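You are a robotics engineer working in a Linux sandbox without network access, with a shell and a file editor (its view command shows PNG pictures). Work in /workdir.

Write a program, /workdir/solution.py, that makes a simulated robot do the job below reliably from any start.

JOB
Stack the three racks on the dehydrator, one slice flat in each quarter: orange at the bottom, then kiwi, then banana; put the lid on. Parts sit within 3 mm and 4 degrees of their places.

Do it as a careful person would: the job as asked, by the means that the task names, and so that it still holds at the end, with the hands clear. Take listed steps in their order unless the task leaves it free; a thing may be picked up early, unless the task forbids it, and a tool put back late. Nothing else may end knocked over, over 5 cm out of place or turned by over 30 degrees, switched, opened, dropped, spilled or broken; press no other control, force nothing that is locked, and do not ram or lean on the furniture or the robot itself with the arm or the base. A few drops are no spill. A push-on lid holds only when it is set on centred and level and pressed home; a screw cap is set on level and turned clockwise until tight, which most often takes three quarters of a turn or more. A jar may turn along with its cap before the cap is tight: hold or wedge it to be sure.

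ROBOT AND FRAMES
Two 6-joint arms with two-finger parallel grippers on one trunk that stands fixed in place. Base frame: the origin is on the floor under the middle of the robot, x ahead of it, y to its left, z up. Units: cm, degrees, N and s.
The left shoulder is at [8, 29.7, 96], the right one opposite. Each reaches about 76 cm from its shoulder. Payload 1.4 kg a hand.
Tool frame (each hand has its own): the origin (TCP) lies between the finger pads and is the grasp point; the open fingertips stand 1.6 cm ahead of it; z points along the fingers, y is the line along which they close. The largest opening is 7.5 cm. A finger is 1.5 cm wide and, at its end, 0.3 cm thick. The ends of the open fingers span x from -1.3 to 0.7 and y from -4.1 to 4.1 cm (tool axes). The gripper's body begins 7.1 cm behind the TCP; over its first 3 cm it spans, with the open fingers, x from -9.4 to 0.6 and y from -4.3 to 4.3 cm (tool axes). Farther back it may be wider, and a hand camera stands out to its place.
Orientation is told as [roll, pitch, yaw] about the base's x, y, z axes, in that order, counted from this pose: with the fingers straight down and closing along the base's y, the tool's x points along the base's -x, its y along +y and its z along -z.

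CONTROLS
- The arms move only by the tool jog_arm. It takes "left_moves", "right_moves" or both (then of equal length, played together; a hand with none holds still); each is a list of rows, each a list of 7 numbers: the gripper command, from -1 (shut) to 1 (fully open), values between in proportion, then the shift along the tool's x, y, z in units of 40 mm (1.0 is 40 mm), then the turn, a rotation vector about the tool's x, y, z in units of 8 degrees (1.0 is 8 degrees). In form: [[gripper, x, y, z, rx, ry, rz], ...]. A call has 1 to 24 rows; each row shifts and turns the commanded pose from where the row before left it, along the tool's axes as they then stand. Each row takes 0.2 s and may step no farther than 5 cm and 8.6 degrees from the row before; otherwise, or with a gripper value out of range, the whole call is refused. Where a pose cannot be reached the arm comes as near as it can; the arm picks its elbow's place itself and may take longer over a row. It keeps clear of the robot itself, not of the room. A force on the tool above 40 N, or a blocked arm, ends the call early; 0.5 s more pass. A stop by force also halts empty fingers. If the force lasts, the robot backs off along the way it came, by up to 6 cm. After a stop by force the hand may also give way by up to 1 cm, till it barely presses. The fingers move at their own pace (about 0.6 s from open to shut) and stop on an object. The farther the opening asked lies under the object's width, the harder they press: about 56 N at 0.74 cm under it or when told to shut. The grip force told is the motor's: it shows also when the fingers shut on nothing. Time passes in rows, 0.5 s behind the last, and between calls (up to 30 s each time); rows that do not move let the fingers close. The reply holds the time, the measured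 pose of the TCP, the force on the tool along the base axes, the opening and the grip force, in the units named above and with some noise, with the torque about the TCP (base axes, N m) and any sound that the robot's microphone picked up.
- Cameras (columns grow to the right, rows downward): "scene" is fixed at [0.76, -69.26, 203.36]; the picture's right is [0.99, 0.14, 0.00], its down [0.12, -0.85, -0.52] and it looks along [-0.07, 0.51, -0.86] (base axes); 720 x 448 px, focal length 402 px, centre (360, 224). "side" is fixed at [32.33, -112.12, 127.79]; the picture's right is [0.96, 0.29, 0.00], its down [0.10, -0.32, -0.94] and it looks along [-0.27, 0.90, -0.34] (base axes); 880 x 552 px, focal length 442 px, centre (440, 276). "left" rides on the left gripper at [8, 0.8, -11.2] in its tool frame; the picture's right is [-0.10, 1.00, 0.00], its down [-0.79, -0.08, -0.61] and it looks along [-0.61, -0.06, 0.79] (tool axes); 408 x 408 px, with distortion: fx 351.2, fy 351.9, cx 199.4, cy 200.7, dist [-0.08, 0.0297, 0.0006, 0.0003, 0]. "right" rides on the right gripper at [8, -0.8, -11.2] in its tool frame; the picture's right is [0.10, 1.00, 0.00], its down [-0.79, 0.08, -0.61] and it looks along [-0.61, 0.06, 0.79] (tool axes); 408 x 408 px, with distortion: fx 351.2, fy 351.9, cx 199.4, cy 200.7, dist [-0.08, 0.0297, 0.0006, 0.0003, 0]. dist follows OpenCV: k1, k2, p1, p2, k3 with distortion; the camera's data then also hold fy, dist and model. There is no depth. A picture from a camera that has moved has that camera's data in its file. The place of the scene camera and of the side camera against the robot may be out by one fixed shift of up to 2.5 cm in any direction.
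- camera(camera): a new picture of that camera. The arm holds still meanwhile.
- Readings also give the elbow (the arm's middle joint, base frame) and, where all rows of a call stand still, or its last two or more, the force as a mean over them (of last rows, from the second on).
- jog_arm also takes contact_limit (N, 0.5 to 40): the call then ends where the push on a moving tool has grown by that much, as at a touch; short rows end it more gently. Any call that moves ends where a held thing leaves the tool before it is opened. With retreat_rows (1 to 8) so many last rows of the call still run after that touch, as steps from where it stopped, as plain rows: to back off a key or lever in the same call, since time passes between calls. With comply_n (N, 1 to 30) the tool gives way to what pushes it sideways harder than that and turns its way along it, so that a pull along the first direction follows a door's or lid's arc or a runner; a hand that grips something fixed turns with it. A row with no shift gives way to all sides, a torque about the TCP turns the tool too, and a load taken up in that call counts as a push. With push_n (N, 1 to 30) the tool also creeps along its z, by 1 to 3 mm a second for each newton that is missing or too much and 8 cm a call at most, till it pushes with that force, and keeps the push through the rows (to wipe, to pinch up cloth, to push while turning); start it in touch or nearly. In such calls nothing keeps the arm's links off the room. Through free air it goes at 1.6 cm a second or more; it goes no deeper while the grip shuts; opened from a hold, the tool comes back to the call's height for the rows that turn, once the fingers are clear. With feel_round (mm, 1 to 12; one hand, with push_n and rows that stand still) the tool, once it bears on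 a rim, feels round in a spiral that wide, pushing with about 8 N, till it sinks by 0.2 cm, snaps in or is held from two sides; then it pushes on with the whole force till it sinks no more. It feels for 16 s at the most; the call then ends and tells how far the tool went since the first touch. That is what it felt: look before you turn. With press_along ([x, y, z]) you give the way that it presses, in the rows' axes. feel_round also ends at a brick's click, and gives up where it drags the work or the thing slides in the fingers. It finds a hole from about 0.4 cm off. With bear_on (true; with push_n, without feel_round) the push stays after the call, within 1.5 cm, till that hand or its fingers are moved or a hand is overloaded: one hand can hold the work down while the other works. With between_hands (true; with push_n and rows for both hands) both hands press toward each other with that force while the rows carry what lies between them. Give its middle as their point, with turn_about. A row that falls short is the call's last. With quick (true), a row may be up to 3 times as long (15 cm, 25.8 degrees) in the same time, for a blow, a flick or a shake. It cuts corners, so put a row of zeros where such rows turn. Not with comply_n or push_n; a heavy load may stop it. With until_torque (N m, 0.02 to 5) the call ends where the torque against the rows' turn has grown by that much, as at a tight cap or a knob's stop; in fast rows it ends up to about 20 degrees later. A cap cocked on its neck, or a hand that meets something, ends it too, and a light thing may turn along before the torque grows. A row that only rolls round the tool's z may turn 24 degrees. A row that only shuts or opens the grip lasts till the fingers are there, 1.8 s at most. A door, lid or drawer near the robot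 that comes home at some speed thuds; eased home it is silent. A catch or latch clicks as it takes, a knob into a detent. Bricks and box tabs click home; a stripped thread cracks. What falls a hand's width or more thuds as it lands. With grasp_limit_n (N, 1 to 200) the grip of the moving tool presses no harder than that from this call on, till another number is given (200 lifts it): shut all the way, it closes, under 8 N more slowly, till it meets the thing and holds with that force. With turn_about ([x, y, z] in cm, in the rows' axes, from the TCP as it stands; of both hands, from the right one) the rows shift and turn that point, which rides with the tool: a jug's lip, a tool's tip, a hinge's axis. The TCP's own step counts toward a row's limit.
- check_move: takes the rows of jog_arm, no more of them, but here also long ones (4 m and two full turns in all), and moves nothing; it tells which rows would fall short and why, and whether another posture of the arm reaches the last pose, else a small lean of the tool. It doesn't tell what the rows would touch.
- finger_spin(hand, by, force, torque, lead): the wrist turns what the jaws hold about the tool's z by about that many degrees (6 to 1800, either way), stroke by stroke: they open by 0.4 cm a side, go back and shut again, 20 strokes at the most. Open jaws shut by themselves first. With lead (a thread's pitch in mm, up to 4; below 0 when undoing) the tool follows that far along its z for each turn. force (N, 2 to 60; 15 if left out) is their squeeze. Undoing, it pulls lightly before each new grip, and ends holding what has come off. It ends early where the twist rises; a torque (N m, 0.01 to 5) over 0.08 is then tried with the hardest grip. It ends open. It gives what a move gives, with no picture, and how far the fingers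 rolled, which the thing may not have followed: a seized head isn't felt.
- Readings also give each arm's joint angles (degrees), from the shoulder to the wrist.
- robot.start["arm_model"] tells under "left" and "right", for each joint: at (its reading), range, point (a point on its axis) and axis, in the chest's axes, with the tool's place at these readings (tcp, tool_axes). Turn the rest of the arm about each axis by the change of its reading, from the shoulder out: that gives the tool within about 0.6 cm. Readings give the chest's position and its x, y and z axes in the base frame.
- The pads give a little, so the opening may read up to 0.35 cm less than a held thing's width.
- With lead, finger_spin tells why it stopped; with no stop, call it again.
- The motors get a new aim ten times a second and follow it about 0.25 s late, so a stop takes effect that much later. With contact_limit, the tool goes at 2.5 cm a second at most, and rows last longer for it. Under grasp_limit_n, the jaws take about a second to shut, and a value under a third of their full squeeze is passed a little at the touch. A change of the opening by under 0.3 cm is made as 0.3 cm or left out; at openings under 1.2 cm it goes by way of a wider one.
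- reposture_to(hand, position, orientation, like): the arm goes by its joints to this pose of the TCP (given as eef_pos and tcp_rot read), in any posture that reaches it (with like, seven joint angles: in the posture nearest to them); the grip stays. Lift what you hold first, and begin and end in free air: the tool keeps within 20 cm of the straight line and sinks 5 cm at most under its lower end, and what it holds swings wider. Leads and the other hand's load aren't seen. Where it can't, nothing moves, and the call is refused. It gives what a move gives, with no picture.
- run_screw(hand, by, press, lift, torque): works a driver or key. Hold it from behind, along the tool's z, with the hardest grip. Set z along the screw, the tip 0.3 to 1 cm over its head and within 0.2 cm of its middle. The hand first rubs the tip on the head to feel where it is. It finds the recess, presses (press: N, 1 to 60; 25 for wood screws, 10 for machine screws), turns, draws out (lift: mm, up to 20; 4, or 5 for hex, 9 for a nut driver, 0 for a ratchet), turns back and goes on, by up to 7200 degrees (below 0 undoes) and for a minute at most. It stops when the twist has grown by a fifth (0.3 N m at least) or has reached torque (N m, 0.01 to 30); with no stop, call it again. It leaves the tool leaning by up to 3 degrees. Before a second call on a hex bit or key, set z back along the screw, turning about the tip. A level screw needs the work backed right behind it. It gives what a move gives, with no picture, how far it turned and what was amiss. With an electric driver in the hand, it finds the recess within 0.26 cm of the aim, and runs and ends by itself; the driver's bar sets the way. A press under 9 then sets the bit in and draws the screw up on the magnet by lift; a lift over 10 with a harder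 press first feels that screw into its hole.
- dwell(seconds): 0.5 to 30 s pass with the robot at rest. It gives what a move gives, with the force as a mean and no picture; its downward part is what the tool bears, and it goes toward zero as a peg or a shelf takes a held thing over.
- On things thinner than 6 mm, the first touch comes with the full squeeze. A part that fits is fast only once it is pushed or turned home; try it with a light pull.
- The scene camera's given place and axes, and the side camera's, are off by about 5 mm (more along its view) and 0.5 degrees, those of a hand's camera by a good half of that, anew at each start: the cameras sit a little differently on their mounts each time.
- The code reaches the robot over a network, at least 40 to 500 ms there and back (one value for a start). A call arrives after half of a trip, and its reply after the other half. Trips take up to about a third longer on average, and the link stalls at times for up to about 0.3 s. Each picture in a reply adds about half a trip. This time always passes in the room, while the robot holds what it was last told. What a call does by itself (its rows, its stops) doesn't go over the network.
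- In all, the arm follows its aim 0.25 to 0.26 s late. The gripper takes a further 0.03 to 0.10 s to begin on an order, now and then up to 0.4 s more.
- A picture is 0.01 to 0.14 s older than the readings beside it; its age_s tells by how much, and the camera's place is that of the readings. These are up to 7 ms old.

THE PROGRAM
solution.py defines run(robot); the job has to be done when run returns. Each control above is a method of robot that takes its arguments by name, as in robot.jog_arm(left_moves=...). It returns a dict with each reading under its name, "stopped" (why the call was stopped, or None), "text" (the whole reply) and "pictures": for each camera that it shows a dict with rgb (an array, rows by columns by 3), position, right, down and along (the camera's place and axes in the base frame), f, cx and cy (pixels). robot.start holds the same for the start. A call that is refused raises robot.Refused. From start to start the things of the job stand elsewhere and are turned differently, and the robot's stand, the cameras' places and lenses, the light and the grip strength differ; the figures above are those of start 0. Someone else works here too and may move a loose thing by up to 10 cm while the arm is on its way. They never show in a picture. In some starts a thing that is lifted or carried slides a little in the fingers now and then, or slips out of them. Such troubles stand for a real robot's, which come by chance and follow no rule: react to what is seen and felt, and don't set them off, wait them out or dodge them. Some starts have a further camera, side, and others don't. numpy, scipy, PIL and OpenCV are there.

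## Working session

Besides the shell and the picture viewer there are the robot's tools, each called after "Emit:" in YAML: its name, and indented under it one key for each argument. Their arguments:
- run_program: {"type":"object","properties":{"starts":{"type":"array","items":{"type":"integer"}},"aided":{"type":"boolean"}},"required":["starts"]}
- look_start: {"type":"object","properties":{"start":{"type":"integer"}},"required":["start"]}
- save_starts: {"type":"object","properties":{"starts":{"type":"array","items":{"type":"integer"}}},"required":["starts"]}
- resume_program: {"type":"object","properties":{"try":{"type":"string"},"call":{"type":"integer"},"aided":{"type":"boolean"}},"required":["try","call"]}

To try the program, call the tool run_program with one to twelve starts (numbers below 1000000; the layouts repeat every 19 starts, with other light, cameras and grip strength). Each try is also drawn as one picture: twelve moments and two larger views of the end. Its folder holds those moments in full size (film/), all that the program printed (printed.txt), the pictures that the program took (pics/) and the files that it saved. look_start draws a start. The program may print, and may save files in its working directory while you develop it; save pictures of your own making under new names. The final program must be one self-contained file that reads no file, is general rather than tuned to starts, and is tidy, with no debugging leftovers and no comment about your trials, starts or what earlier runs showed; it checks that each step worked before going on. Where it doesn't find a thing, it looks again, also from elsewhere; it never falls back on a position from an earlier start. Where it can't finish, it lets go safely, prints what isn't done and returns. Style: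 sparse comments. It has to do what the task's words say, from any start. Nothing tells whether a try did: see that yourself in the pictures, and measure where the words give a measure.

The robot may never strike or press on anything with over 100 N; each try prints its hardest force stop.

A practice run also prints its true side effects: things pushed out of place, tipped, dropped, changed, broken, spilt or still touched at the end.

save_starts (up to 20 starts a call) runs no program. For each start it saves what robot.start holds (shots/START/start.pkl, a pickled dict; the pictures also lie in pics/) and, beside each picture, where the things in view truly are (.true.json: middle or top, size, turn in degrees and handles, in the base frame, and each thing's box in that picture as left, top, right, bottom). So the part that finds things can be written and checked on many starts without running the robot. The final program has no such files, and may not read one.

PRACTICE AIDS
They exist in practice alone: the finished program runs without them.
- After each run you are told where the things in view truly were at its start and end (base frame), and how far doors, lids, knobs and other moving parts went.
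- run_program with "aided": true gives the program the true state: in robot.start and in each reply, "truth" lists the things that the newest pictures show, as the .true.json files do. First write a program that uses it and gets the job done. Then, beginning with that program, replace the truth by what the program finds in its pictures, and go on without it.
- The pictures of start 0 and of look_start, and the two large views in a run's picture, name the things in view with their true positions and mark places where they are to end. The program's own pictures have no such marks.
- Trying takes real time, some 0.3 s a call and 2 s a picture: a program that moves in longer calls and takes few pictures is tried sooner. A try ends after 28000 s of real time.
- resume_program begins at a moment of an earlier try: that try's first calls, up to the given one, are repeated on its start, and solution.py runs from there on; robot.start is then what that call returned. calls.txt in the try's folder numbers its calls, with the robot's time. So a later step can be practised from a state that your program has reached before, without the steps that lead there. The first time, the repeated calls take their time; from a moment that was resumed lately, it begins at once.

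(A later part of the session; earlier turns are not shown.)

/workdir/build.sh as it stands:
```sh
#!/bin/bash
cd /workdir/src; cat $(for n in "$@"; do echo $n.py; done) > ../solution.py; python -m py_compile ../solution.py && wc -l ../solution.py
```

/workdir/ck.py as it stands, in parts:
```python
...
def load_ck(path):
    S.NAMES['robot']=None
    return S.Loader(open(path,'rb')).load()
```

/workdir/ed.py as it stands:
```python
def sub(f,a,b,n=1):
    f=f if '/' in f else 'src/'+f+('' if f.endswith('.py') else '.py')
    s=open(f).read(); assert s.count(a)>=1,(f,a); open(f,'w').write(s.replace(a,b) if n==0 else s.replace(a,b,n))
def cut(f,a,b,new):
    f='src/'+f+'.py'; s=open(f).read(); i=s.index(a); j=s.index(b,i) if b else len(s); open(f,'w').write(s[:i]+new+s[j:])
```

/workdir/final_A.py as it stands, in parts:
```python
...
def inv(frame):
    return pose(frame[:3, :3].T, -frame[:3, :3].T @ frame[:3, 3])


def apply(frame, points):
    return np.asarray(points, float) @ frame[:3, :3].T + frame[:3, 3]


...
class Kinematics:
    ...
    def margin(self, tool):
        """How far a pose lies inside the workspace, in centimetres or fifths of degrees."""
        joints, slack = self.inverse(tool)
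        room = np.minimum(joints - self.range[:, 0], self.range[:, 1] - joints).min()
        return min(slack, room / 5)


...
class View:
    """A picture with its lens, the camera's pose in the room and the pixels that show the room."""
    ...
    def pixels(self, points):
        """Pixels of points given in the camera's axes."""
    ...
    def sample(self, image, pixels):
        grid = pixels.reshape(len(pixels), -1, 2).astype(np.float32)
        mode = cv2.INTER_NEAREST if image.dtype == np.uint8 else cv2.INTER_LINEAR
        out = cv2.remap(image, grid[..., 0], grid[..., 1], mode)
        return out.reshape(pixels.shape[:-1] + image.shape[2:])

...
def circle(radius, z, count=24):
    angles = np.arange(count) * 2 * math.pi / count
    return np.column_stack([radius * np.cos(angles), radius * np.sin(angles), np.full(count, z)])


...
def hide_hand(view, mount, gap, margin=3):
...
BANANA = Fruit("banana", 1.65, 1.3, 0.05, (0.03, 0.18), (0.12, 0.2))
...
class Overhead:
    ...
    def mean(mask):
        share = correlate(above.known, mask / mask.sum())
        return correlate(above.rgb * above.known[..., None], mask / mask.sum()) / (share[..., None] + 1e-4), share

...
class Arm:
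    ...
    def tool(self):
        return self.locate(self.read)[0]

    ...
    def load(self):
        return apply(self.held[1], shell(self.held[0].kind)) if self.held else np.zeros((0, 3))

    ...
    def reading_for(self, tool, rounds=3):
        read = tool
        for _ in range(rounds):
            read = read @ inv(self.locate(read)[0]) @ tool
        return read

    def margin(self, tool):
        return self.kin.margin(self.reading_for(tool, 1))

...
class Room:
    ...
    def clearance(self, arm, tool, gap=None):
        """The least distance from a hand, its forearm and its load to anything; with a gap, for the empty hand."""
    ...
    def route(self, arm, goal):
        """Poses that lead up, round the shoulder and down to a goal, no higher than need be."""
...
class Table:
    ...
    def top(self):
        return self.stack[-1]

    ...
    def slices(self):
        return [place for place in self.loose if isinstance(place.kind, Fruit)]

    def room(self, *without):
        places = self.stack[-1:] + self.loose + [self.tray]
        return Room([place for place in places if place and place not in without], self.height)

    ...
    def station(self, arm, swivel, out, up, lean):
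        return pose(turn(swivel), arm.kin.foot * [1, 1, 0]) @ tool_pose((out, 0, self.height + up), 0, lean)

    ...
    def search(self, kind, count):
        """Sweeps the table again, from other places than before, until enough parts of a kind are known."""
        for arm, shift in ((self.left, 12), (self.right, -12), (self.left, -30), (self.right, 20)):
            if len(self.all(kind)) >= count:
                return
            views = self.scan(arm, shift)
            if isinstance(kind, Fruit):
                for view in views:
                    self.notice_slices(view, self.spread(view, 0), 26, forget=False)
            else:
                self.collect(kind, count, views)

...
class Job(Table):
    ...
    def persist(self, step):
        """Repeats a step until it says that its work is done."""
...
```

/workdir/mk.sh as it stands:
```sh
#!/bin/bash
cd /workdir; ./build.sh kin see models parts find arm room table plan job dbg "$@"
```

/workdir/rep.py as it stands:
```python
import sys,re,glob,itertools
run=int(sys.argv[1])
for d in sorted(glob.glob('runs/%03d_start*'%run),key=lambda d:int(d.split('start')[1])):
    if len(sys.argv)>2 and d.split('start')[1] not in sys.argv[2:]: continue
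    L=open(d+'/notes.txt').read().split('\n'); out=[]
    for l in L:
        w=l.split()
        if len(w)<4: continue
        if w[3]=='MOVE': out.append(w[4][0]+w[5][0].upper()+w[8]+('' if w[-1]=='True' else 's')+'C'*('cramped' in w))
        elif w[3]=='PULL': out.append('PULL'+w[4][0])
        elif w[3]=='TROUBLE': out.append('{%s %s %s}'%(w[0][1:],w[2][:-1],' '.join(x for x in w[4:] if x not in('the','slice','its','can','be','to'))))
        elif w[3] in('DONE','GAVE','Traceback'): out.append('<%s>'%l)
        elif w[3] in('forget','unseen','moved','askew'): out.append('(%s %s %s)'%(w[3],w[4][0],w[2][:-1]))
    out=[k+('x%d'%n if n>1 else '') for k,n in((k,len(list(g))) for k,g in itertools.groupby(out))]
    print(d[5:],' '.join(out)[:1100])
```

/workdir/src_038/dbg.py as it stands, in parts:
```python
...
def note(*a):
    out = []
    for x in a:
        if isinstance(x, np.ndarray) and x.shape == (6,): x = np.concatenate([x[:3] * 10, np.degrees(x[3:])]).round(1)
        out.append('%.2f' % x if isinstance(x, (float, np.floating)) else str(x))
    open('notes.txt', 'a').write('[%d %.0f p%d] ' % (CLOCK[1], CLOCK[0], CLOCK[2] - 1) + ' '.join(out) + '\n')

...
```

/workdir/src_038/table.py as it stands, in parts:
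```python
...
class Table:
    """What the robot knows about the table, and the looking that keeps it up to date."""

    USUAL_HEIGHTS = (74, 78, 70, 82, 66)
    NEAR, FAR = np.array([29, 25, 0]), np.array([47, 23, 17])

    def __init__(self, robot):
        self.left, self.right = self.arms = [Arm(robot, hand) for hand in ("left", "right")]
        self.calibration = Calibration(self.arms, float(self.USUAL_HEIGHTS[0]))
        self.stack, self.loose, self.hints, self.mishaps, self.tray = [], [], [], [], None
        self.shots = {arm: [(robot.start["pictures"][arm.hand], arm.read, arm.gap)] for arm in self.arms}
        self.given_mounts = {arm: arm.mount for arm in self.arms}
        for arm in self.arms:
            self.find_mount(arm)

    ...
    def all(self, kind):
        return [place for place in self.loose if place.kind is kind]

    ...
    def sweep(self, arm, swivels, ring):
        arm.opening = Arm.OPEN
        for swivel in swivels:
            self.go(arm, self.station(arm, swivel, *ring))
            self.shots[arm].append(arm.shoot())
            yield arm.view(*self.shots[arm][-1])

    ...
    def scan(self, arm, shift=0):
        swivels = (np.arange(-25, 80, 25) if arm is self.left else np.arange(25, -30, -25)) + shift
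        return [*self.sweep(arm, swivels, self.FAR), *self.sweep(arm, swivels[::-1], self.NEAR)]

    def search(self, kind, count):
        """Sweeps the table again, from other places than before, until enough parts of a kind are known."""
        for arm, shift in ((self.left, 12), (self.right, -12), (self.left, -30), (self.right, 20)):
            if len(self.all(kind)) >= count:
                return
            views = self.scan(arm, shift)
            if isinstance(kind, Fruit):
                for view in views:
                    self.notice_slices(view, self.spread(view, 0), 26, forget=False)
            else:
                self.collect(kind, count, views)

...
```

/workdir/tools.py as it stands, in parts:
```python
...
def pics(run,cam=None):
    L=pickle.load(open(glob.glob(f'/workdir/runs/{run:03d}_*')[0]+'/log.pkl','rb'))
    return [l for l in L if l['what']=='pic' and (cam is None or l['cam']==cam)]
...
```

View /workdir/runs/039_start201/film.png

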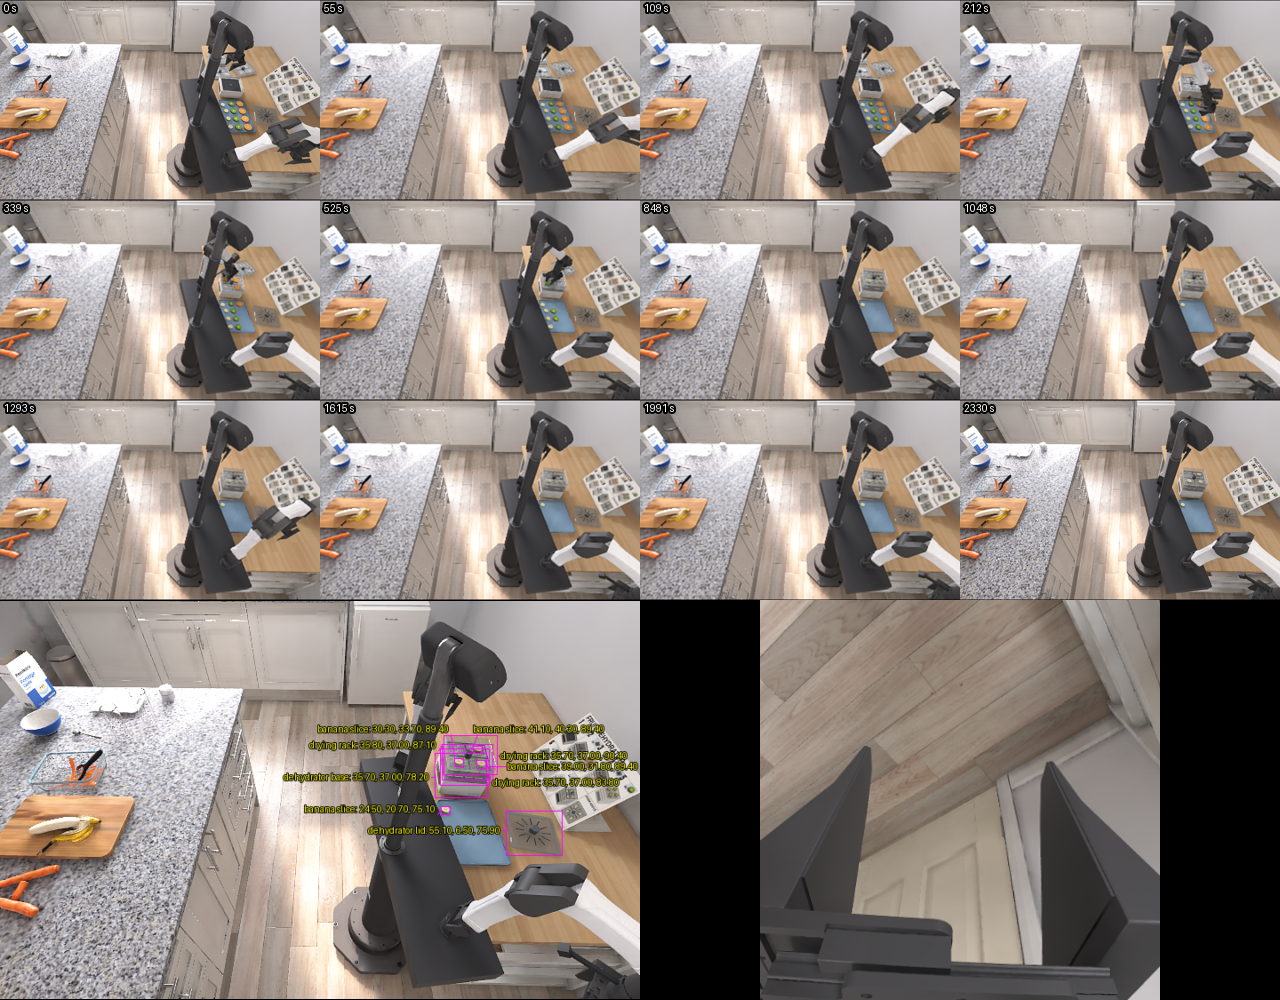

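```bash
cd /workdir; ls runs/039_start201 | head; ls runs/039_start201/pics | wc -l; ls runs/039_start201/pics | head -8; cat sh.py; cat g3.py; cat ck.py; cat src/dbg.py
```

```text
calls.txt
film
film.png
pics
printed.txt
solution.py
770
000_left.json
000_left.png
000_right.json
000_right.png
000_scene.json
000_scene.png
000_side.json
000_side.png
from off import *
import sys
run=(int(sys.argv[1]),int(sys.argv[2])); R=Run(run); ims=[]
for pic in map(int,sys.argv[3:]):
    im=cv2.resize(R.pic(pic)['rgb'],None,fx=1.25,fy=1.25,interpolation=cv2.INTER_CUBIC); info=[]
    for kind in KINDS.values():
        for m in R.of(pic,kind.name):
            v=R.view(m); F=m['fit'][0] if m['fit'] else m['guess']; L=inv(v.frame)@F; eye=inv(L)[:3,3]; col=(0,255,0) if m['fit'] else (255,0,0)
            pts=np.vstack([circle(1.3,2.65),square_marks(8.1,.6,1)[:,:3]]) if kind is Rack else kind.marks(eye) if kind is Lid else kind.marks(eye,kind.width)
            draw(v,L,pts,col,im,z=1.25); info.append(kind.name[0]+(':%.2f/%d'%m['fit'][1:3] if m['fit'] else ':-'))
    print(pic,*info); cv2.putText(im,str(pic),(5,20),0,.6,(255,0,0),2); ims.append(im[:380])
save('g',grid(ims,3))
import sys,pickle,numpy as np
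L=pickle.load(open('runs/%s/log.pkl'%sys.argv[1],'rb'))
for i in range(int(sys.argv[2]),int(sys.argv[3])):
    n,k,r=L[i]
    if n!='jog_arm': print(i,n); continue
    h='left' if 'left_moves' in k else 'right'
    print(i,h[0],len(k[h+'_moves']),round((k[h+'_moves'][0][0]+1)*3.75,2),{a:b for a,b in k.items() if 'moves' not in a},'t',r['time'],r[h+'_eef_pos'],'gap',r[h+'_finger_gap'],r[h+'_grasp_force'],r[h+'_ft_force'],str(r['stopped'])[:110])
import os,sys,pickle
sys.path.insert(0,'/workdir')
import solution as S
from solution import *
S.note=lambda *a: None
def load_ck(path):
    S.NAMES['robot']=None
    return S.Loader(open(path,'rb')).load()


import pickle, traceback
LOG, MEAS, THINGS = [], [], []
CLOCK = [0.0, 0, 0]
np.set_printoptions(precision=2, suppress=True, linewidth=200)

def note(*a):
    out = []
    for x in a:
        if isinstance(x, np.ndarray) and x.shape == (6,): x = np.concatenate([x[:3] * 10, np.degrees(x[3:])]).round(1)
        out.append('%.2f' % x if isinstance(x, (float, np.floating)) else str(x))
    open('notes.txt', 'a').write('[%d %.0f p%d] ' % (CLOCK[1], CLOCK[0], CLOCK[2] - 1) + ' '.join(out) + '\n')

class Spy:
    def __init__(self, robot):
        self.r = robot; self.start = robot.start; self.Refused = robot.Refused; LOG.append(('start', {}, robot.start))
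    def __getattr__(self, name):
        def call(**kw):
            r = getattr(self.r, name)(**kw); CLOCK[1] += 1; CLOCK[0] = r.get('time', CLOCK[0]); kept = r
            if name == 'camera':
                p = r['pictures'][kw['camera']]; cv2.imwrite('p%d.png' % CLOCK[2], np.asarray(p['rgb'])[..., ::-1])
                kept = {**r, 'pictures': {kw['camera']: {**p, 'rgb': 'p%d.png' % CLOCK[2]}}}
            LOG.append((name, kw, kept))
            if r.get('stopped') and 'as much as was asked' not in r['stopped']: note('STOP', r['stopped'])
            sound = [l for l in r.get('text', '').split('\n') if 'sound' in l or 'hear' in l or 'microphone' in l]
            if sound: note('SOUND', *sound)
            if name == 'camera': CLOCK[2] += 1
            return r
        return call

def dump():
    pickle.dump(LOG, open('log.pkl', 'wb')); pickle.dump(MEAS, open('meas.pkl', 'wb'))

def truth_near(frame, kind):
    name = 'base' if kind is Base else 'lid' if kind is Lid else kind.name
    ts = [t for t in LOG[-1][2].get('truth', []) if name in t['name']]
    return min(ts, key=lambda t: np.linalg.norm(np.array(t['centre']) - frame[:3, 3]), default=None)

def told_near(frame, kind):
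    t = truth_near(frame, kind)
    return t and 'T%s %d t%d' % (t['centre'], t['yaw'] % 90, t['tilt'])

def check(frame, kind):
    t = truth_near(frame, kind)
    return t and 'err%s t%d' % (((frame[:3, 3] - [*t['centre'][:2], (t['foot_top_z'][0] + t['foot_top_z'][1] - t['size'][2]) / 2 + kind.origin]) * 10).round(), t['tilt'])

def true_offset(frame, kind):
    t, r = truth_near(frame, kind), truth_near(frame, Rack)
    return t and r and ((turn(-r['yaw']) @ (np.array(t['centre']) - r['centre']))[:2], t['tilt'], round(t['foot_top_z'][0] - r['foot_top_z'][0], 1))

def spy_measure(owner, kind_of):
    inner = owner.__dict__['measure']; inner = getattr(inner, '__func__', inner)
    def measure(self, view, guess, *a, **k):
        fit = inner(self, view, guess, *a, **k)
        MEAS.append(dict(kind=self.name, pic=CLOCK[2] - 1, frame=view.frame, guess=guess, free=np.packbits(view.free), cast=getattr(view, 'arm').cast, kw=k, sig=float(view.gray[:9, :9].sum()),
                         fit=fit and (fit.frame, fit.share, fit.count, getattr(fit, 'lead', None))))
        return fit
    owner.measure = measure if owner is Fruit else classmethod(measure)
for _k in (Rack, Lid, Fruit): spy_measure(_k, None)

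import io
NAMES = dict(Base=Base, Rack=Rack, Lid=Lid, Tray=Tray, Place=Place, Arm=Arm, Calibration=Calibration, Kinematics=Kinematics, Job=Job, ORANGE=ORANGE, KIWI=KIWI, BANANA=BANANA)
class Saver(pickle.Pickler):
    def persistent_id(self, o):
        if isinstance(o, Spy): return 'robot'
        return next((k for k, v in NAMES.items() if v is o), None)
class Loader(pickle.Unpickler):
    def persistent_load(self, k): return NAMES[k]
def checkpoint(job):
    shots, job.shots = job.shots, {a: [] for a in job.arms}
    Saver(open('ck%d.pkl' % CLOCK[1], 'wb')).dump(job); job.shots = shots; note('ck')
_persist = Job.persist
def persist(self, step, *a, **k):
    def both(): checkpoint(self); return step()
    return _persist(self, both, *a, **k)
Job.persist = persist
RESUME, EXP = None, None

def run(robot):
    robot = NAMES['robot'] = Spy(robot)
    try:
        job = Loader(open(RESUME, 'rb')).load() if RESUME else Job(robot)
        try:
            if EXP: EXP(job)
            elif RESUME:
                CLOCK[1] = int(RESUME.split('ck')[-1][:-4])
                for kind, fruit in LAYERS[len(job.stack) - 1:]: job.persist(functools.partial(job.add, kind, fruit))
            else: job.do()
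            note('DONE')
        except Trouble as t:
            note('GAVE UP', t); print('gave up', t)
        for arm in job.arms: job.park(arm)
    except Exception:
        note(traceback.format_exc()); print(traceback.format_exc()[-300:])
    finally:
        dump()
```

```bash
cd /workdir && ./mk.sh >/dev/null; cat > cov.py <<'E'
import json,glob,numpy as np,sys
P=np.array([24.5,20.7,75.7]); out=[]
for f in sorted(glob.glob('runs/039_start201/pics/*.json')):
    if 'scene' in f or 'side' in f: continue
    j=json.load(open(f)); d=P-j['position']; z=d@j['along']
    if z<=0: continue
    u=j['cx']+j['f']*(d@j['right'])/z; v=j['cy']+j['f']*(d@j['down'])/z
    if 0<u<408 and 0<v<408: out.append((f.split('/')[-1][:-5],round(u),round(v),round(np.linalg.norm(d))))
print(len(out),out[:24])
E
python3 cov.py; ls -d runs/*_start{11,30,49,68,87} 2>/dev/null; python3 rep.py 033 49 2>/dev/null; python3 rep.py 034 49 2>/dev/null;  python3 rep.py 028 30 2>/dev/null; python3 rep.py 029 49 2>/dev/null
```

```text
10 [('1046_right', 353, 196, 49), ('1117_right', 356, 191, 49), ('288_left', 71, 1, 19), ('541_right', 352, 193, 49), ('614_right', 356, 197, 49), ('687_right', 353, 194, 49), ('759_right', 356, 194, 50), ('831_right', 356, 192, 49), ('903_right', 355, 198, 50), ('974_right', 355, 196, 49)]
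runs/008_start11
runs/025_start11
runs/026_start11
runs/027_start11
runs/029_start30
runs/033_start49
033_start49 rL12 oL28x3 oL0 rL32 kL24 kL0 kL24 kL32 rL36 bL12 bL4 bR44s bL16x2 lL24 <[454 796 p104] DONE>
```

```bash
cd /workdir && ls runs/033_start49/ck*; cat > cov2.py <<'E'
from ck import *
import glob
cks=sorted(glob.glob('runs/033_start49/ck*.pkl'),key=lambda s:int(s.split('ck')[-1][:-4]))
for c in cks:
    j=load_ck(c)
    if len(j.stack)==4: break
print(c,[(p.kind.name,p.centre) for p in j.loose],j.tray.centre,j.tray.yaw)
L=pickle.load(open('runs/033_start49/log.pkl','rb')); pics=L[0][2]['pictures']
xs,ys=np.arange(-5,95,1.),np.arange(-70,110,1.)
P=np.stack(np.broadcast_arrays(xs[:,None],ys,75.5),-1)
def cover(arm,tool,lim):
    v=View(pics[arm.hand],tool@arm.mount); hide_hand(v,arm.mount,7.5); fr=cv2.erode(v.free,np.ones((31,31),np.uint8))
    loc=apply(inv(v.frame),P)
    return v.sample(fr,v.pixels(loc))*(np.linalg.norm(loc,axis=-1)<lim)*(loc[...,2]>1)
if __name__=='__main__':
    ims=[]
    for plan in ([(j.left,0),(j.right,0)],((j.left, 12), (j.right, -12), (j.left, -30), (j.right, 20))):
        tot=0
        for arm,shift in plan:
            sw=(np.arange(-25, 80, 25) if arm is j.left else np.arange(25, -30, -25)) + shift
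            for s in sw:
                for ring in (j.FAR,j.NEAR): tot=tot+cover(arm,j.station(arm,s,*ring),47)
        ims.append(np.clip(tot*60,0,255).astype(np.uint8))
    for ring in ((24,26,-20),(22,24,-25),(25,24,-30)):
        tot=0
        for arm in j.arms:
            for s in np.arange(-75,80,30):
                t=j.station(arm,s,*ring)
                if arm is j.left: print(ring,s,round(arm.margin(t),1),round(j.room().clearance(arm,t),1),end=' | ')
                tot=tot+cover(arm,t,47)
        print(); ims.append(np.clip(tot*60,0,255).astype(np.uint8))
    out=[]
    for im in ims:
        im=cv2.cvtColor(cv2.resize(im[::-1,::-1],None,fx=2.5,fy=2.5,interpolation=cv2.INTER_NEAREST),cv2.COLOR_GRAY2BGR)
        px=lambda x,y:(int((110-y)*2.5),int((95-x)*2.5))
        cv2.rectangle(im,px(16.5,45),px(-5,-45),(0,0,255),1); cv2.circle(im,px(24.5,20.7),4,(0,255,255),-1); out.append(im)
    out.append(out[0]*0); cv2.imwrite('v/cov.png',np.vstack([np.hstack(out[k:k+2]) for k in (0,2,4)]))
E
python3 cov2.py
```

```text
runs/033_start49/ck0.pkl
runs/033_start49/ck105.pkl
runs/033_start49/ck126.pkl
runs/033_start49/ck155.pkl
runs/033_start49/ck174.pkl
runs/033_start49/ck200.pkl
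runs/033_start49/ck204.pkl
runs/033_start49/ck225.pkl
runs/033_start49/ck245.pkl
runs/033_start49/ck266.pkl
runs/033_start49/ck289.pkl
runs/033_start49/ck313.pkl
runs/033_start49/ck317.pkl
runs/033_start49/ck336.pkl
runs/033_start49/ck356.pkl
runs/033_start49/ck380.pkl
runs/033_start49/ck402.pkl
runs/033_start49/ck425.pkl
runs/033_start49/ck450.pkl
runs/033_start49/ck59.pkl
runs/033_start49/ck82.pkl
runs/033_start49/ck86.pkl
runs/033_start49/ck317.pkl [('lid', array([54.89,  5.85, 75.64])), ('banana', array([23.74,  6.93, 75.99])), ('banana', array([22.7 , -0.53, 75.99])), ('banana', array([24.03, 20.41, 75.99]))] [31.04  9.59 74.19] 82.33354604675152
(24, 26, -20) -75 -1.7 9.5 | (24, 26, -20) -45 -1.7 10.2 | (24, 26, -20) -15 -1.7 6.0 | (24, 26, -20) 15 -1.6 6.0 | (24, 26, -20) 45 -1.6 6.4 | (24, 26, -20) 75 -1.6 11.6 | 
(22, 24, -25) -75 -1.3 7.6 | (22, 24, -25) -45 -1.3 7.8 | (22, 24, -25) -15 -1.2 4.1 | (22, 24, -25) 15 -1.2 4.1 | (22, 24, -25) 45 -1.2 5.2 | (22, 24, -25) 75 -1.2 8.9 | 
(25, 24, -30) -75 -2.7 7.6 | (25, 24, -30) -45 -2.7 8.6 | (25, 24, -30) -15 -2.6 4.1 | (25, 24, -30) 15 -2.6 4.1 | (25, 24, -30) 45 -2.6 4.4 | (25, 24, -30) 75 -2.5 10.6 | 
```

View /workdir/v/cov.png

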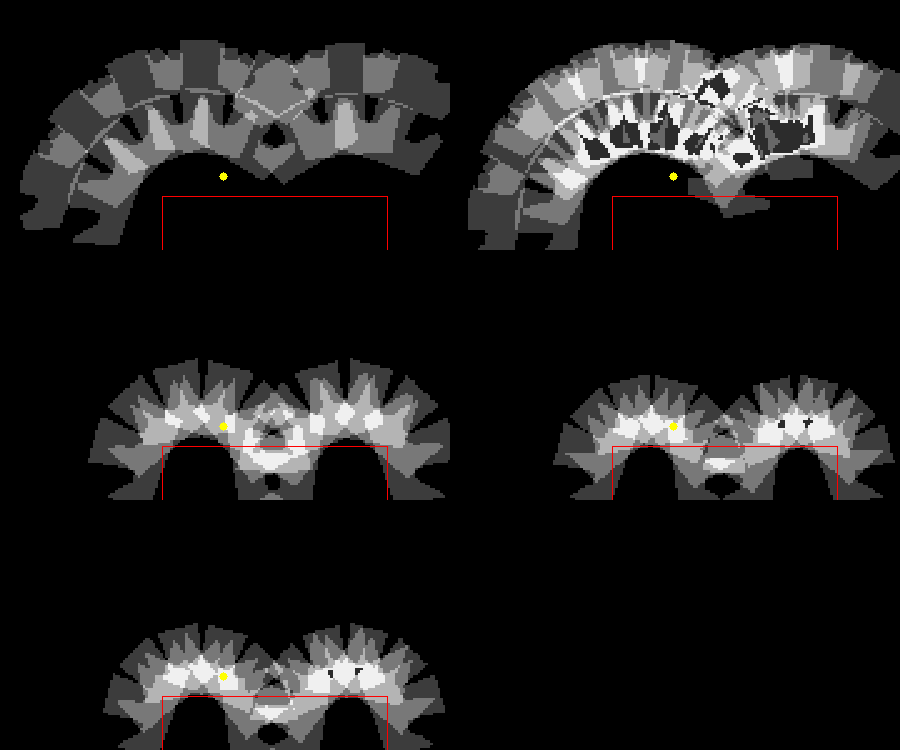

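```bash
cd /workdir && cat > cov3.py <<'E'
from cov2 import *
arm=j.left; room=j.room()
R=np.hypot(P[...,0]-8,P[...,1]-29.7); want=(R<29)&(P[...,0]>19)
def unhid(tool):
    eye=(tool@arm.mount)[:3,3]; q=eye+(P-eye)*((89-eye[2])/(75.5-eye[2])); return (q[...,0]>16.5)|(abs(q[...,1])>45)
res=[]
for out,up,lean in itertools.product((16,18,20,22,24,26),(22,23,24,25),(0,-5,-8,-10,-13,-16)):
    ts=[j.station(arm,s,out,up,lean) for s in np.arange(-50,80,25)]
    m=min(arm.margin(t) for t in ts); 
    if m<0.6: continue
    c=min(room.clearance(arm,t) for t in ts)
    tot=sum(cover(arm,t,47).astype(int)*unhid(t) for t in ts)
    res.append((round((tot[want]>0).mean(),2),out,up,lean,round(m,1),round(c,1)))
for r in sorted(res,reverse=True)[:24]: print(r)
print(arm.kin.range)
E
python3 cov3.py
```

```text
runs/033_start49/ck317.pkl [('lid', array([54.89,  5.85, 75.64])), ('banana', array([23.74,  6.93, 75.99])), ('banana', array([22.7 , -0.53, 75.99])), ('banana', array([24.03, 20.41, 75.99]))] [31.04  9.59 74.19] 82.33354604675152
(np.float64(1.0), 22, 22, -16, np.float64(1.0), np.float64(2.2))
(np.float64(1.0), 20, 24, -13, np.float64(0.7), np.float64(3.9))
(np.float64(1.0), 20, 23, -13, np.float64(1.2), np.float64(2.9))
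(np.float64(1.0), 20, 23, -16, np.float64(0.7), np.float64(2.9))
(np.float64(1.0), 20, 22, -13, np.float64(1.6), np.float64(1.9))
(np.float64(1.0), 20, 22, -16, np.float64(1.2), np.float64(1.9))
(np.float64(1.0), 18, 25, -8, np.float64(0.9), np.float64(5.1))
(np.float64(1.0), 18, 25, -10, np.float64(0.7), np.float64(5.2))
(np.float64(1.0), 18, 24, -8, np.float64(1.4), np.float64(4.2))
(np.float64(1.0), 18, 24, -10, np.float64(1.1), np.float64(4.2))
(np.float64(1.0), 18, 24, -13, np.float64(0.8), np.float64(4.2))
(np.float64(1.0), 18, 23, -8, np.float64(1.9), np.float64(3.3))
(np.float64(1.0), 18, 23, -10, np.float64(1.6), np.float64(3.3))
(np.float64(1.0), 18, 23, -13, np.float64(1.2), np.float64(3.3))
(np.float64(1.0), 18, 23, -16, np.float64(0.8), np.float64(3.3))
(np.float64(1.0), 18, 22, -5, np.float64(2.7), np.float64(2.3))
(np.float64(1.0), 18, 22, -8, np.float64(2.3), np.float64(2.4))
(np.float64(1.0), 18, 22, -10, np.float64(2.1), np.float64(2.4))
(np.float64(1.0), 18, 22, -13, np.float64(1.7), np.float64(2.5))
(np.float64(1.0), 18, 22, -16, np.float64(1.3), np.float64(2.5))
(np.float64(1.0), 16, 25, -5, np.float64(1.2), np.float64(5.8))
(np.float64(1.0), 16, 25, -8, np.float64(0.8), np.float64(5.8))
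(np.float64(1.0), 16, 25, -10, np.float64(0.6), np.float64(5.8))
(np.float64(1.0), 16, 24, -5, np.float64(1.6), np.float64(4.9))
[[-148.  173.]
 [ -88.  118.]
 [   2.  175.]
 [ -88.   88.]
 [   2.  178.]
 [-118.  118.]]
```

```bash
cd /workdir && cat runs/039_start202/printed.txt | head -5; tail -3 runs/039_start202/calls.txt; ls runs/039_start202/film; ls runs/039_start202/pics | tail -4; cat ed.py; cat fin.py
```

```text
934 1718.4 s camera
935 1724.4 s jog_arm
936 1726.1 s jog_arm
00_0s.png
01_44s.png
02_100s.png
03_179s.png
04_279s.png
05_391s.png
06_598s.png
07_835s.png
08_1038s.png
09_1236s.png
10_1523s.png
11_1726s.png
993_left.json
993_left.png
995_left.json
995_left.png
def sub(f,a,b,n=1):
    f=f if '/' in f else 'src/'+f+('' if f.endswith('.py') else '.py')
    s=open(f).read(); assert s.count(a)>=1,(f,a); open(f,'w').write(s.replace(a,b) if n==0 else s.replace(a,b,n))
def cut(f,a,b,new):
    f='src/'+f+'.py'; s=open(f).read(); i=s.index(a); j=s.index(b,i) if b else len(s); open(f,'w').write(s[:i]+new+s[j:])
from tools import *
import sys
def turn2(d): c,s=np.cos(np.radians(d)),np.sin(np.radians(d)); return np.array([[c,-s],[s,c]])
def final(run):
    L=pickle.load(open(rundir(run)+'/log.pkl','rb')); T=[r['truth'] for n,k,r in L if r.get('truth')]
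    last=T[-1]; base=[t for TT in T for t in TT if 'base' in t['name']][-1]; B=np.array(base['centre'][:2]); R=turn2(-base['yaw'])
    on=[t for t in last if np.hypot(*(t['centre'][:2]-B))<9]
    racks=sorted([t for t in on if 'rack' in t['name']],key=lambda t:t['centre'][2]); out=[]
    lids=[t for TT in T for t in TT if 'lid' in t['name']]
    for t in racks+lids[-1:]:
        d=R@(t['centre'][:2]-B)*10; s='%s%.1f(%.0f,%.0f,%.0fd,t%d)'%(t['name'].split()[-1][0].upper(),t['centre'][2],*d,(t['yaw']-base['yaw']+45)%90-45,t['tilt'])
        for u in on:
            if 'slice' in u['name'] and -2<u['centre'][2]-t['centre'][2]<1:
                s+=' %s%.1f/%.1f'%(u['name'][0],10*np.hypot(*(abs(turn2(-t['yaw'])@(np.array(u['centre'][:2])-t['centre'][:2]))-4.38)),10*np.hypot(*(abs(R@(u['centre'][:2]-B))-4.38)))+('t%d'%u['tilt'] if u['tilt'] else '')
        out.append(s)
    return ' | '.join(out)
if __name__=='__main__':
    r=int(sys.argv[1])
    for s in sys.argv[2:] or sorted(int(d.split('start')[1]) for d in glob.glob('runs/%03d_start*'%r)): print(s,final((r,int(s))))
```

```bash
cd /workdir && python3 - <<'E'
import cv2,numpy as np
ims=[]
for s in (202,204,205,206,209,200):
    im=cv2.imread('runs/039_start%d/film.png'%s); ims.append(im[600:1000,0:640])
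cv2.imwrite('v/ends.png',np.vstack([np.hstack(ims[k:k+2]) for k in (0,2,4)]))
E
```

```text
(no output)
```

View /workdir/v/ends.png

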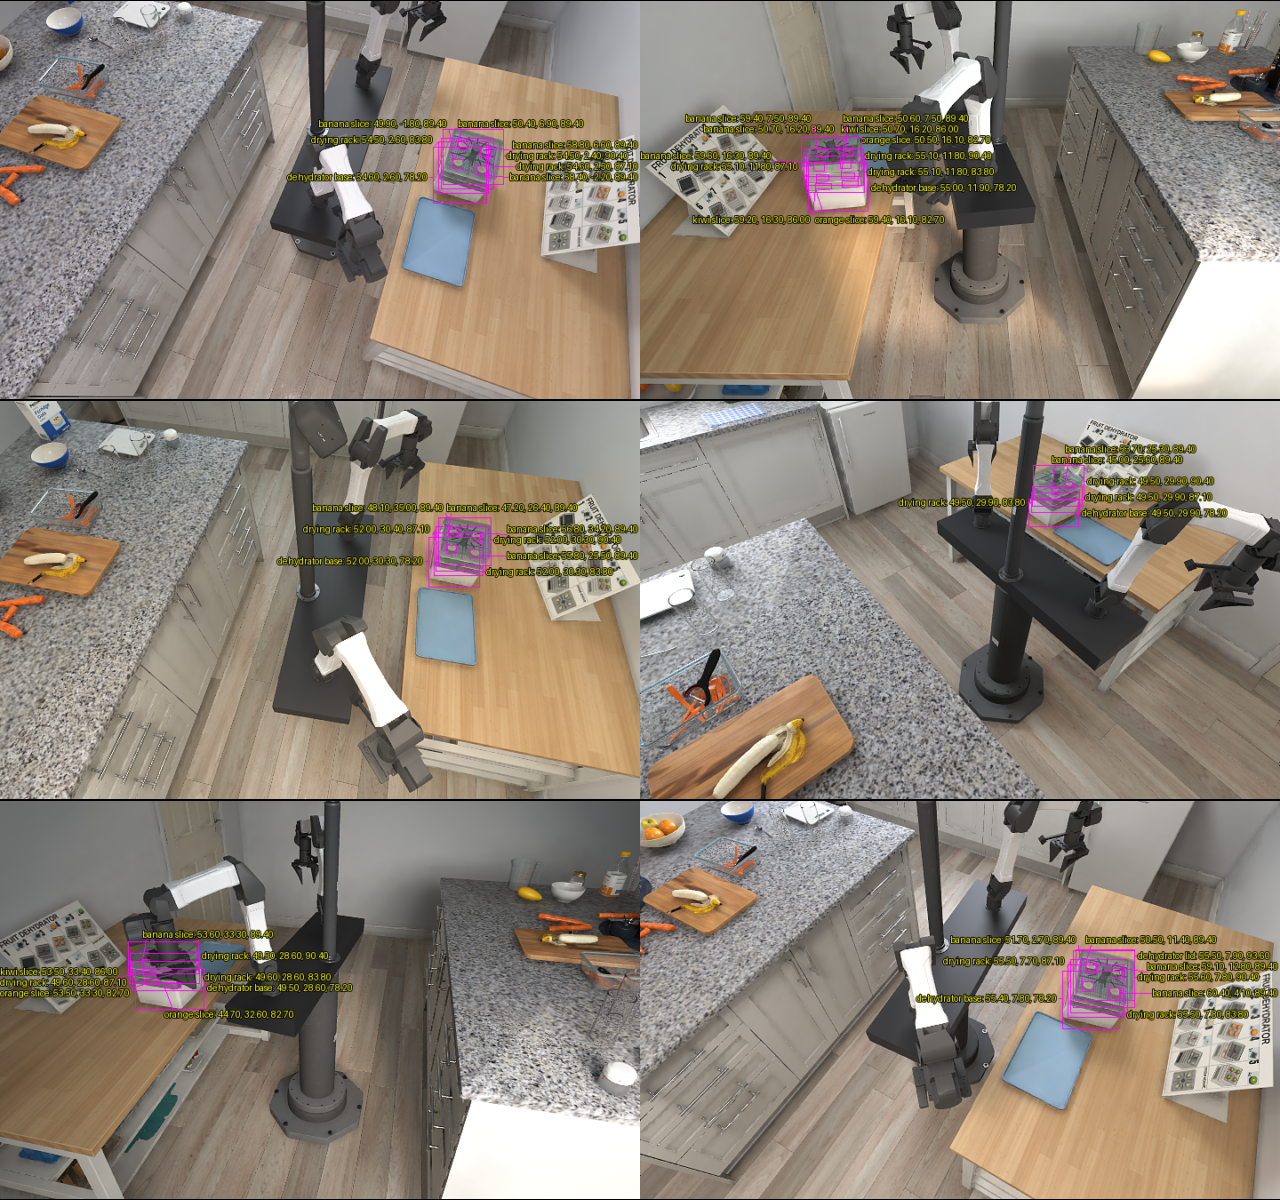

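```bash
cd /workdir && python3 - <<'E'
from ed import *
sub('table',"""    NEAR, FAR = np.array([29, 25, 0]), np.array([47, 23, 17])
""","""    INNER, NEAR, FAR = np.array([[20, 23.5, -10], [29, 25, 0], [47, 23, 17]])
    SEARCH_SHIFTS = (12, -12, -30, 20, 6, -6, -18)
""")
sub('table',"""        self.given_mounts = {""","""        self.searches = 0
        self.given_mounts = {""")
cut('table',"        for arm, shift in ((self.left, 12)","            if isinstance(kind, Fruit):\n                for view in views","""        for arm in self.arms * 2:
            if len(self.all(kind)) >= count:
                return
            shift = self.SEARCH_SHIFTS[self.searches % len(self.SEARCH_SHIFTS)]
            self.searches += 1
            note("search", kind.name, arm.hand, shift)
            views = [*self.scan(arm, shift), *self.sweep(arm, np.arange(-50, 51, 25) + shift / 3, self.INNER)]
""")
E
grep -n "def search" -A22 src/table.py; ./mk.sh
```

```text
239:    def search(self, kind, count):
240-        """Sweeps the table again, from other places than before, until enough parts of a kind are known."""
241-        for arm in self.arms * 2:
242-            if len(self.all(kind)) >= count:
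243-                return
244-            shift = self.SEARCH_SHIFTS[self.searches % len(self.SEARCH_SHIFTS)]
245-            self.searches += 1
246-            note("search", kind.name, arm.hand, shift)
247-            views = [*self.scan(arm, shift), *self.sweep(arm, np.arange(-50, 51, 25) + shift / 3, self.INNER)]
248-            if isinstance(kind, Fruit):
249-                for view in views:
250-                    self.notice_slices(view, self.spread(view, 0), 26, forget=False)
251-            else:
252-                self.collect(kind, count, views)
253-
254-    def survey(self):
255-        self.find_base()
256-        for arm, count in zip(itertools.cycle(self.arms), (4, 4, 1, 2, 2, 2, 2)):
257-            if not self.calibration.ties_arms(self.top):
258-                self.calibrate(arm, count)
259-        self.collect(Rack, 3, self.scan(self.left))
260-        self.collect(Lid, 1, self.scan(self.right) + [self.left.view(*shot) for shot in self.shots[self.left]])
261-        views = [arm.view(*shot) for arm in self.arms for shot in self.shots[arm]]
2400 ../solution.py
```

```bash
cd /workdir && python3 - <<'E'
from ed import *
sub('table',"""            views = [*self.scan(arm, shift), *self.sweep(arm, np.arange(-50, 51, 25) + shift / 3, self.INNER)]
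            if isinstance(kind, Fruit):
                for view in views:
""","""            views = self.scan(arm, shift)
            if isinstance(kind, Fruit):
                for view in itertools.chain(views, self.sweep(arm, np.arange(-50, 51, 25) + shift / 3, self.INNER)):
""")
E
./mk.sh; cat > cov4.py <<'E'
from ck import *
import glob
for run in ('033_start49','038_start59','038_start69','033_start51'):
  cks=sorted(glob.glob('runs/%s/ck*.pkl'%run),key=lambda s:int(s.split('ck')[-1][:-4]))
  if not cks: continue
  for c in cks:
    j=load_ck(c)
    if len(j.stack)==4: break
  print(run,j.top.centre)
  for arm in j.arms:
    bad=0; worst=9
    for shift in j.SEARCH_SHIFTS:
        arm.read=arm.reading_for(j.station(arm,(-25 if arm is j.left else 25)+shift,*j.NEAR))
        for s in np.arange(-50,51,25)+shift/3:
            g=j.station(arm,s,*j.INNER)
            try: p=j.room().route(arm,g); worst=min(worst,*(j.room().clearance(arm,t) for t in p))
            except Trouble as t: bad+=1; print(arm.hand,shift,s,t)
            arm.read=arm.reading_for(g)
    print(arm.hand,bad,round(worst,1),round(arm.margin(g),1))
E
python3 cov4.py; cat > src/exp24.py <<'E'
def EXP(job):
    job.persist(job.survey); print('bananas', [p.centre for p in job.all(BANANA)], len(job.slices()))
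    job.search(BANANA, 5); print('bananas', [p.centre for p in job.all(BANANA)], len(job.slices()))
E
./mk.sh exp24
```

```text
2400 ../solution.py
033_start49 [35.56 36.63 88.99]
left 0 3.5 1.4
right 0 7.0 2.1
038_start59 [37.27 40.73 89.18]
left 0 3.7 1.9
right 0 7.2 1.9
038_start69 [55.71  1.86 87.97]
left 0 6.0 1.1
right 0 6.0 0.4
2403 ../solution.py
```

Emit:
run_program:
  starts: [201,202,211]
  aided: true

```text
start 201: the program ran to its end; ended at 382 s after 171 calls; force stops 0; side effects: none; picture: runs/040_start201/film.png
truly, at the start (base frame, cm): dehydrator base middle [35.7, 37.0, 78.2], turned -103.0 degrees; drying rack middle [35.5, 61.0, 76.0], turned -93.0 degrees; orange slice middle [39.1, 20.3, 75.0], turned 83.0 degrees; orange slice middle [38.2, 13.0, 75.0], turned 133.0 degrees; orange slice middle [37.3, 5.6, 75.0], turned -177.0 degrees; orange slice middle [36.4, -1.7, 75.0], turned -127.0 degrees; drying rack middle [59.7, 62.8, 76.0], turned -81.0 degrees; kiwi slice middle [32.1, 21.1, 75.0], turned 83.0 degrees; kiwi slice middle [31.2, 13.8, 75.0], turned 133.0 degrees; kiwi slice middle [30.3, 6.4, 75.0], turned -177.0 degrees; kiwi slice middle [29.4, -0.9, 75.0], turned -127.0 degrees; drying rack middle [39.5, 82.0, 76.0], turned -4.0 degrees; banana slice middle [24.5, 20.7, 75.1], turned -177.0 degrees; banana slice middle [25.3, 14.5, 75.1], turned 133.0 degrees; banana slice middle [24.4, 7.2, 75.1], turned -177.0 degrees; banana slice middle [23.5, -0.2, 75.1], turned -127.0 degrees
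truly, at the end (base frame, cm): dehydrator base middle [35.7, 37.0, 78.2], turned -103.0 degrees; drying rack middle [35.5, 61.0, 76.0], turned -93.0 degrees; orange slice middle [39.1, 20.3, 75.0], turned 83.0 degrees; orange slice middle [38.2, 13.0, 75.0], turned 133.0 degrees; orange slice middle [37.3, 5.6, 75.0], turned -177.0 degrees; orange slice middle [36.4, -1.7, 75.0], turned -127.0 degrees; drying rack middle [59.7, 62.8, 76.0], turned -81.0 degrees; kiwi slice middle [32.1, 21.1, 75.0], turned 83.0 degrees; kiwi slice middle [31.2, 13.8, 75.0], turned 133.0 degrees; kiwi slice middle [30.3, 6.4, 75.0], turned -177.0 degrees; kiwi slice middle [29.4, -0.9, 75.0], turned -127.0 degrees; drying rack middle [39.5, 82.0, 76.0], turned -4.0 degrees; banana slice middle [24.5, 20.7, 75.1], turned -177.0 degrees; banana slice middle [25.3, 14.5, 75.1], turned 133.0 degrees; banana slice middle [24.4, 7.2, 75.1], turned -177.0 degrees; banana slice middle [23.5, -0.2, 75.1], turned -127.0 degrees
bananas [array([23.86,  7.05, 75.79])] 9
bananas [array([23.84,  6.9 , 75.79]), array([23.69, 20.56, 75.79]), array([24.54, 14.4 , 75.79]), array([22.96, -0.47, 75.79])] 12

start 202: the program ran to its end; ended at 361 s after 169 calls; force stops 0; side effects: none; picture: runs/040_start202/film.png
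truly, at the start (base frame, cm): dehydrator base middle [56.8, 2.7, 78.2], turned -93.0 degrees; drying rack middle [55.1, 24.4, 76.0], turned -89.0 degrees; orange slice middle [57.9, -15.3, 75.0], turned 89.0 degrees; orange slice middle [57.8, -22.7, 75.0], turned 139.0 degrees; orange slice middle [57.6, -30.1, 75.0], turned -171.0 degrees; orange slice middle [57.5, -37.5, 75.0], turned -121.0 degrees; drying rack middle [77.0, 26.1, 76.0], turned -97.0 degrees; kiwi slice middle [50.9, -15.1, 75.0], turned 89.0 degrees; kiwi slice middle [50.8, -22.5, 75.0], turned 139.0 degrees; kiwi slice middle [50.6, -29.9, 75.0], turned -171.0 degrees; kiwi slice middle [50.5, -37.3, 75.0], turned -121.0 degrees; drying rack middle [56.1, 48.6, 76.0], turned 91.0 degrees; banana slice middle [42.7, -17.5, 75.1], turned -107.0 degrees; banana slice middle [42.6, -23.7, 75.1], turned 151.0 degrees; banana slice middle [44.6, -29.8, 75.1], turned -171.0 degrees; banana slice middle [44.5, -37.2, 75.1], turned -121.0 degrees
truly, at the end (base frame, cm): dehydrator base middle [56.8, 2.7, 78.2], turned -93.0 degrees; drying rack middle [55.1, 24.4, 76.0], turned -89.0 degrees; orange slice middle [57.9, -15.3, 75.0], turned 89.0 degrees; orange slice middle [57.8, -22.7, 75.0], turned 139.0 degrees; orange slice middle [57.6, -30.1, 75.0], turned -171.0 degrees; orange slice middle [57.5, -37.5, 75.0], turned -121.0 degrees; drying rack middle [77.0, 26.1, 76.0], turned -97.0 degrees; kiwi slice middle [50.9, -15.1, 75.0], turned 89.0 degrees; kiwi slice middle [50.8, -22.5, 75.0], turned 139.0 degrees; kiwi slice middle [50.6, -29.9, 75.0], turned -171.0 degrees; kiwi slice middle [50.5, -37.3, 75.0], turned -121.0 degrees; drying rack middle [56.1, 48.6, 76.0], turned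 91.0 degrees; banana slice middle [42.7, -17.5, 75.1], turned -107.0 degrees; banana slice middle [42.6, -23.7, 75.1], turned 151.0 degrees; banana slice middle [44.6, -29.8, 75.1], turned -171.0 degrees; banana slice middle [44.5, -37.2, 75.1], turned -121.0 degrees
bananas [array([ 45.53, -30.43,  75.06]), array([ 45.34, -37.81,  75.06]), array([ 43.44, -24.42,  75.06]), array([ 44.02, -18.33,  75.06])] 11
bananas [array([ 45.38, -30.26,  75.06]), array([ 45.21, -37.65,  75.06]), array([ 43.61, -24.46,  75.06]), array([ 43.9 , -17.94,  75.06])] 12

start 211: the program ran to its end; ended at 327 s after 170 calls; force stops 0; side effects: none; picture: runs/040_start211/film.png
truly, at the start (base frame, cm): dehydrator base middle [38.4, 40.6, 78.2], turned -48.0 degrees; drying rack middle [21.3, 57.2, 76.0], turned -62.0 degrees; orange slice middle [50.5, 27.2, 75.0], turned 122.0 degrees; orange slice middle [54.4, 20.9, 75.0], turned 172.0 degrees; orange slice middle [58.3, 14.6, 75.0], turned -138.0 degrees; orange slice middle [62.1, 8.3, 75.0], turned -88.0 degrees; drying rack middle [40.4, 68.1, 76.0], turned 39.0 degrees; kiwi slice middle [44.6, 23.5, 75.0], turned 122.0 degrees; kiwi slice middle [48.4, 17.2, 75.0], turned 172.0 degrees; kiwi slice middle [52.3, 10.9, 75.0], turned -138.0 degrees; kiwi slice middle [56.2, 4.6, 75.0], turned -88.0 degrees; drying rack middle [10.2, 79.5, 76.0], turned 106.0 degrees; banana slice middle [39.4, 20.4, 75.1], turned 122.0 degrees; banana slice middle [43.3, 14.1, 75.1], turned 172.0 degrees; banana slice middle [47.2, 7.8, 75.1], turned -138.0 degrees; banana slice middle [51.1, 1.5, 75.1], turned -88.0 degrees
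truly, at the end (base frame, cm): dehydrator base middle [38.4, 40.6, 78.2], turned -48.0 degrees; drying rack middle [21.3, 57.2, 76.0], turned -62.0 degrees; orange slice middle [50.5, 27.2, 75.0], turned 122.0 degrees; orange slice middle [54.4, 20.9, 75.0], turned 172.0 degrees; orange slice middle [58.3, 14.6, 75.0], turned -138.0 degrees; orange slice middle [62.1, 8.3, 75.0], turned -88.0 degrees; drying rack middle [40.4, 68.1, 76.0], turned 39.0 degrees; kiwi slice middle [44.6, 23.5, 75.0], turned 122.0 degrees; kiwi slice middle [48.4, 17.2, 75.0], turned 172.0 degrees; kiwi slice middle [52.3, 10.9, 75.0], turned -138.0 degrees; kiwi slice middle [56.2, 4.6, 75.0], turned -88.0 degrees; drying rack middle [10.2, 79.5, 76.0], turned 106.0 degrees; banana slice middle [39.4, 20.4, 75.1], turned 122.0 degrees; banana slice middle [43.3, 14.1, 75.1], turned 172.0 degrees; banana slice middle [47.2, 7.8, 75.1], turned -138.0 degrees; banana slice middle [51.1, 1.5, 75.1], turned -88.0 degrees
bananas [array([38.18, 20.42, 75.85]), array([50.16,  1.47, 75.85]), array([42.13, 14.16, 75.85]), array([46.54,  7.29, 75.85])] 12
bananas [array([38.18, 20.42, 75.85]), array([50.  ,  1.29, 75.85]), array([42.67, 13.93, 75.85]), array([46.56,  7.69, 75.85])] 12
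```

```bash
cd /workdir && grep -c "STOP\|trouble" runs/040_start*/notes.txt; ./mk.sh
```

```text
runs/040_start201/notes.txt:0
runs/040_start202/notes.txt:0
runs/040_start211/notes.txt:0
2400 ../solution.py
```

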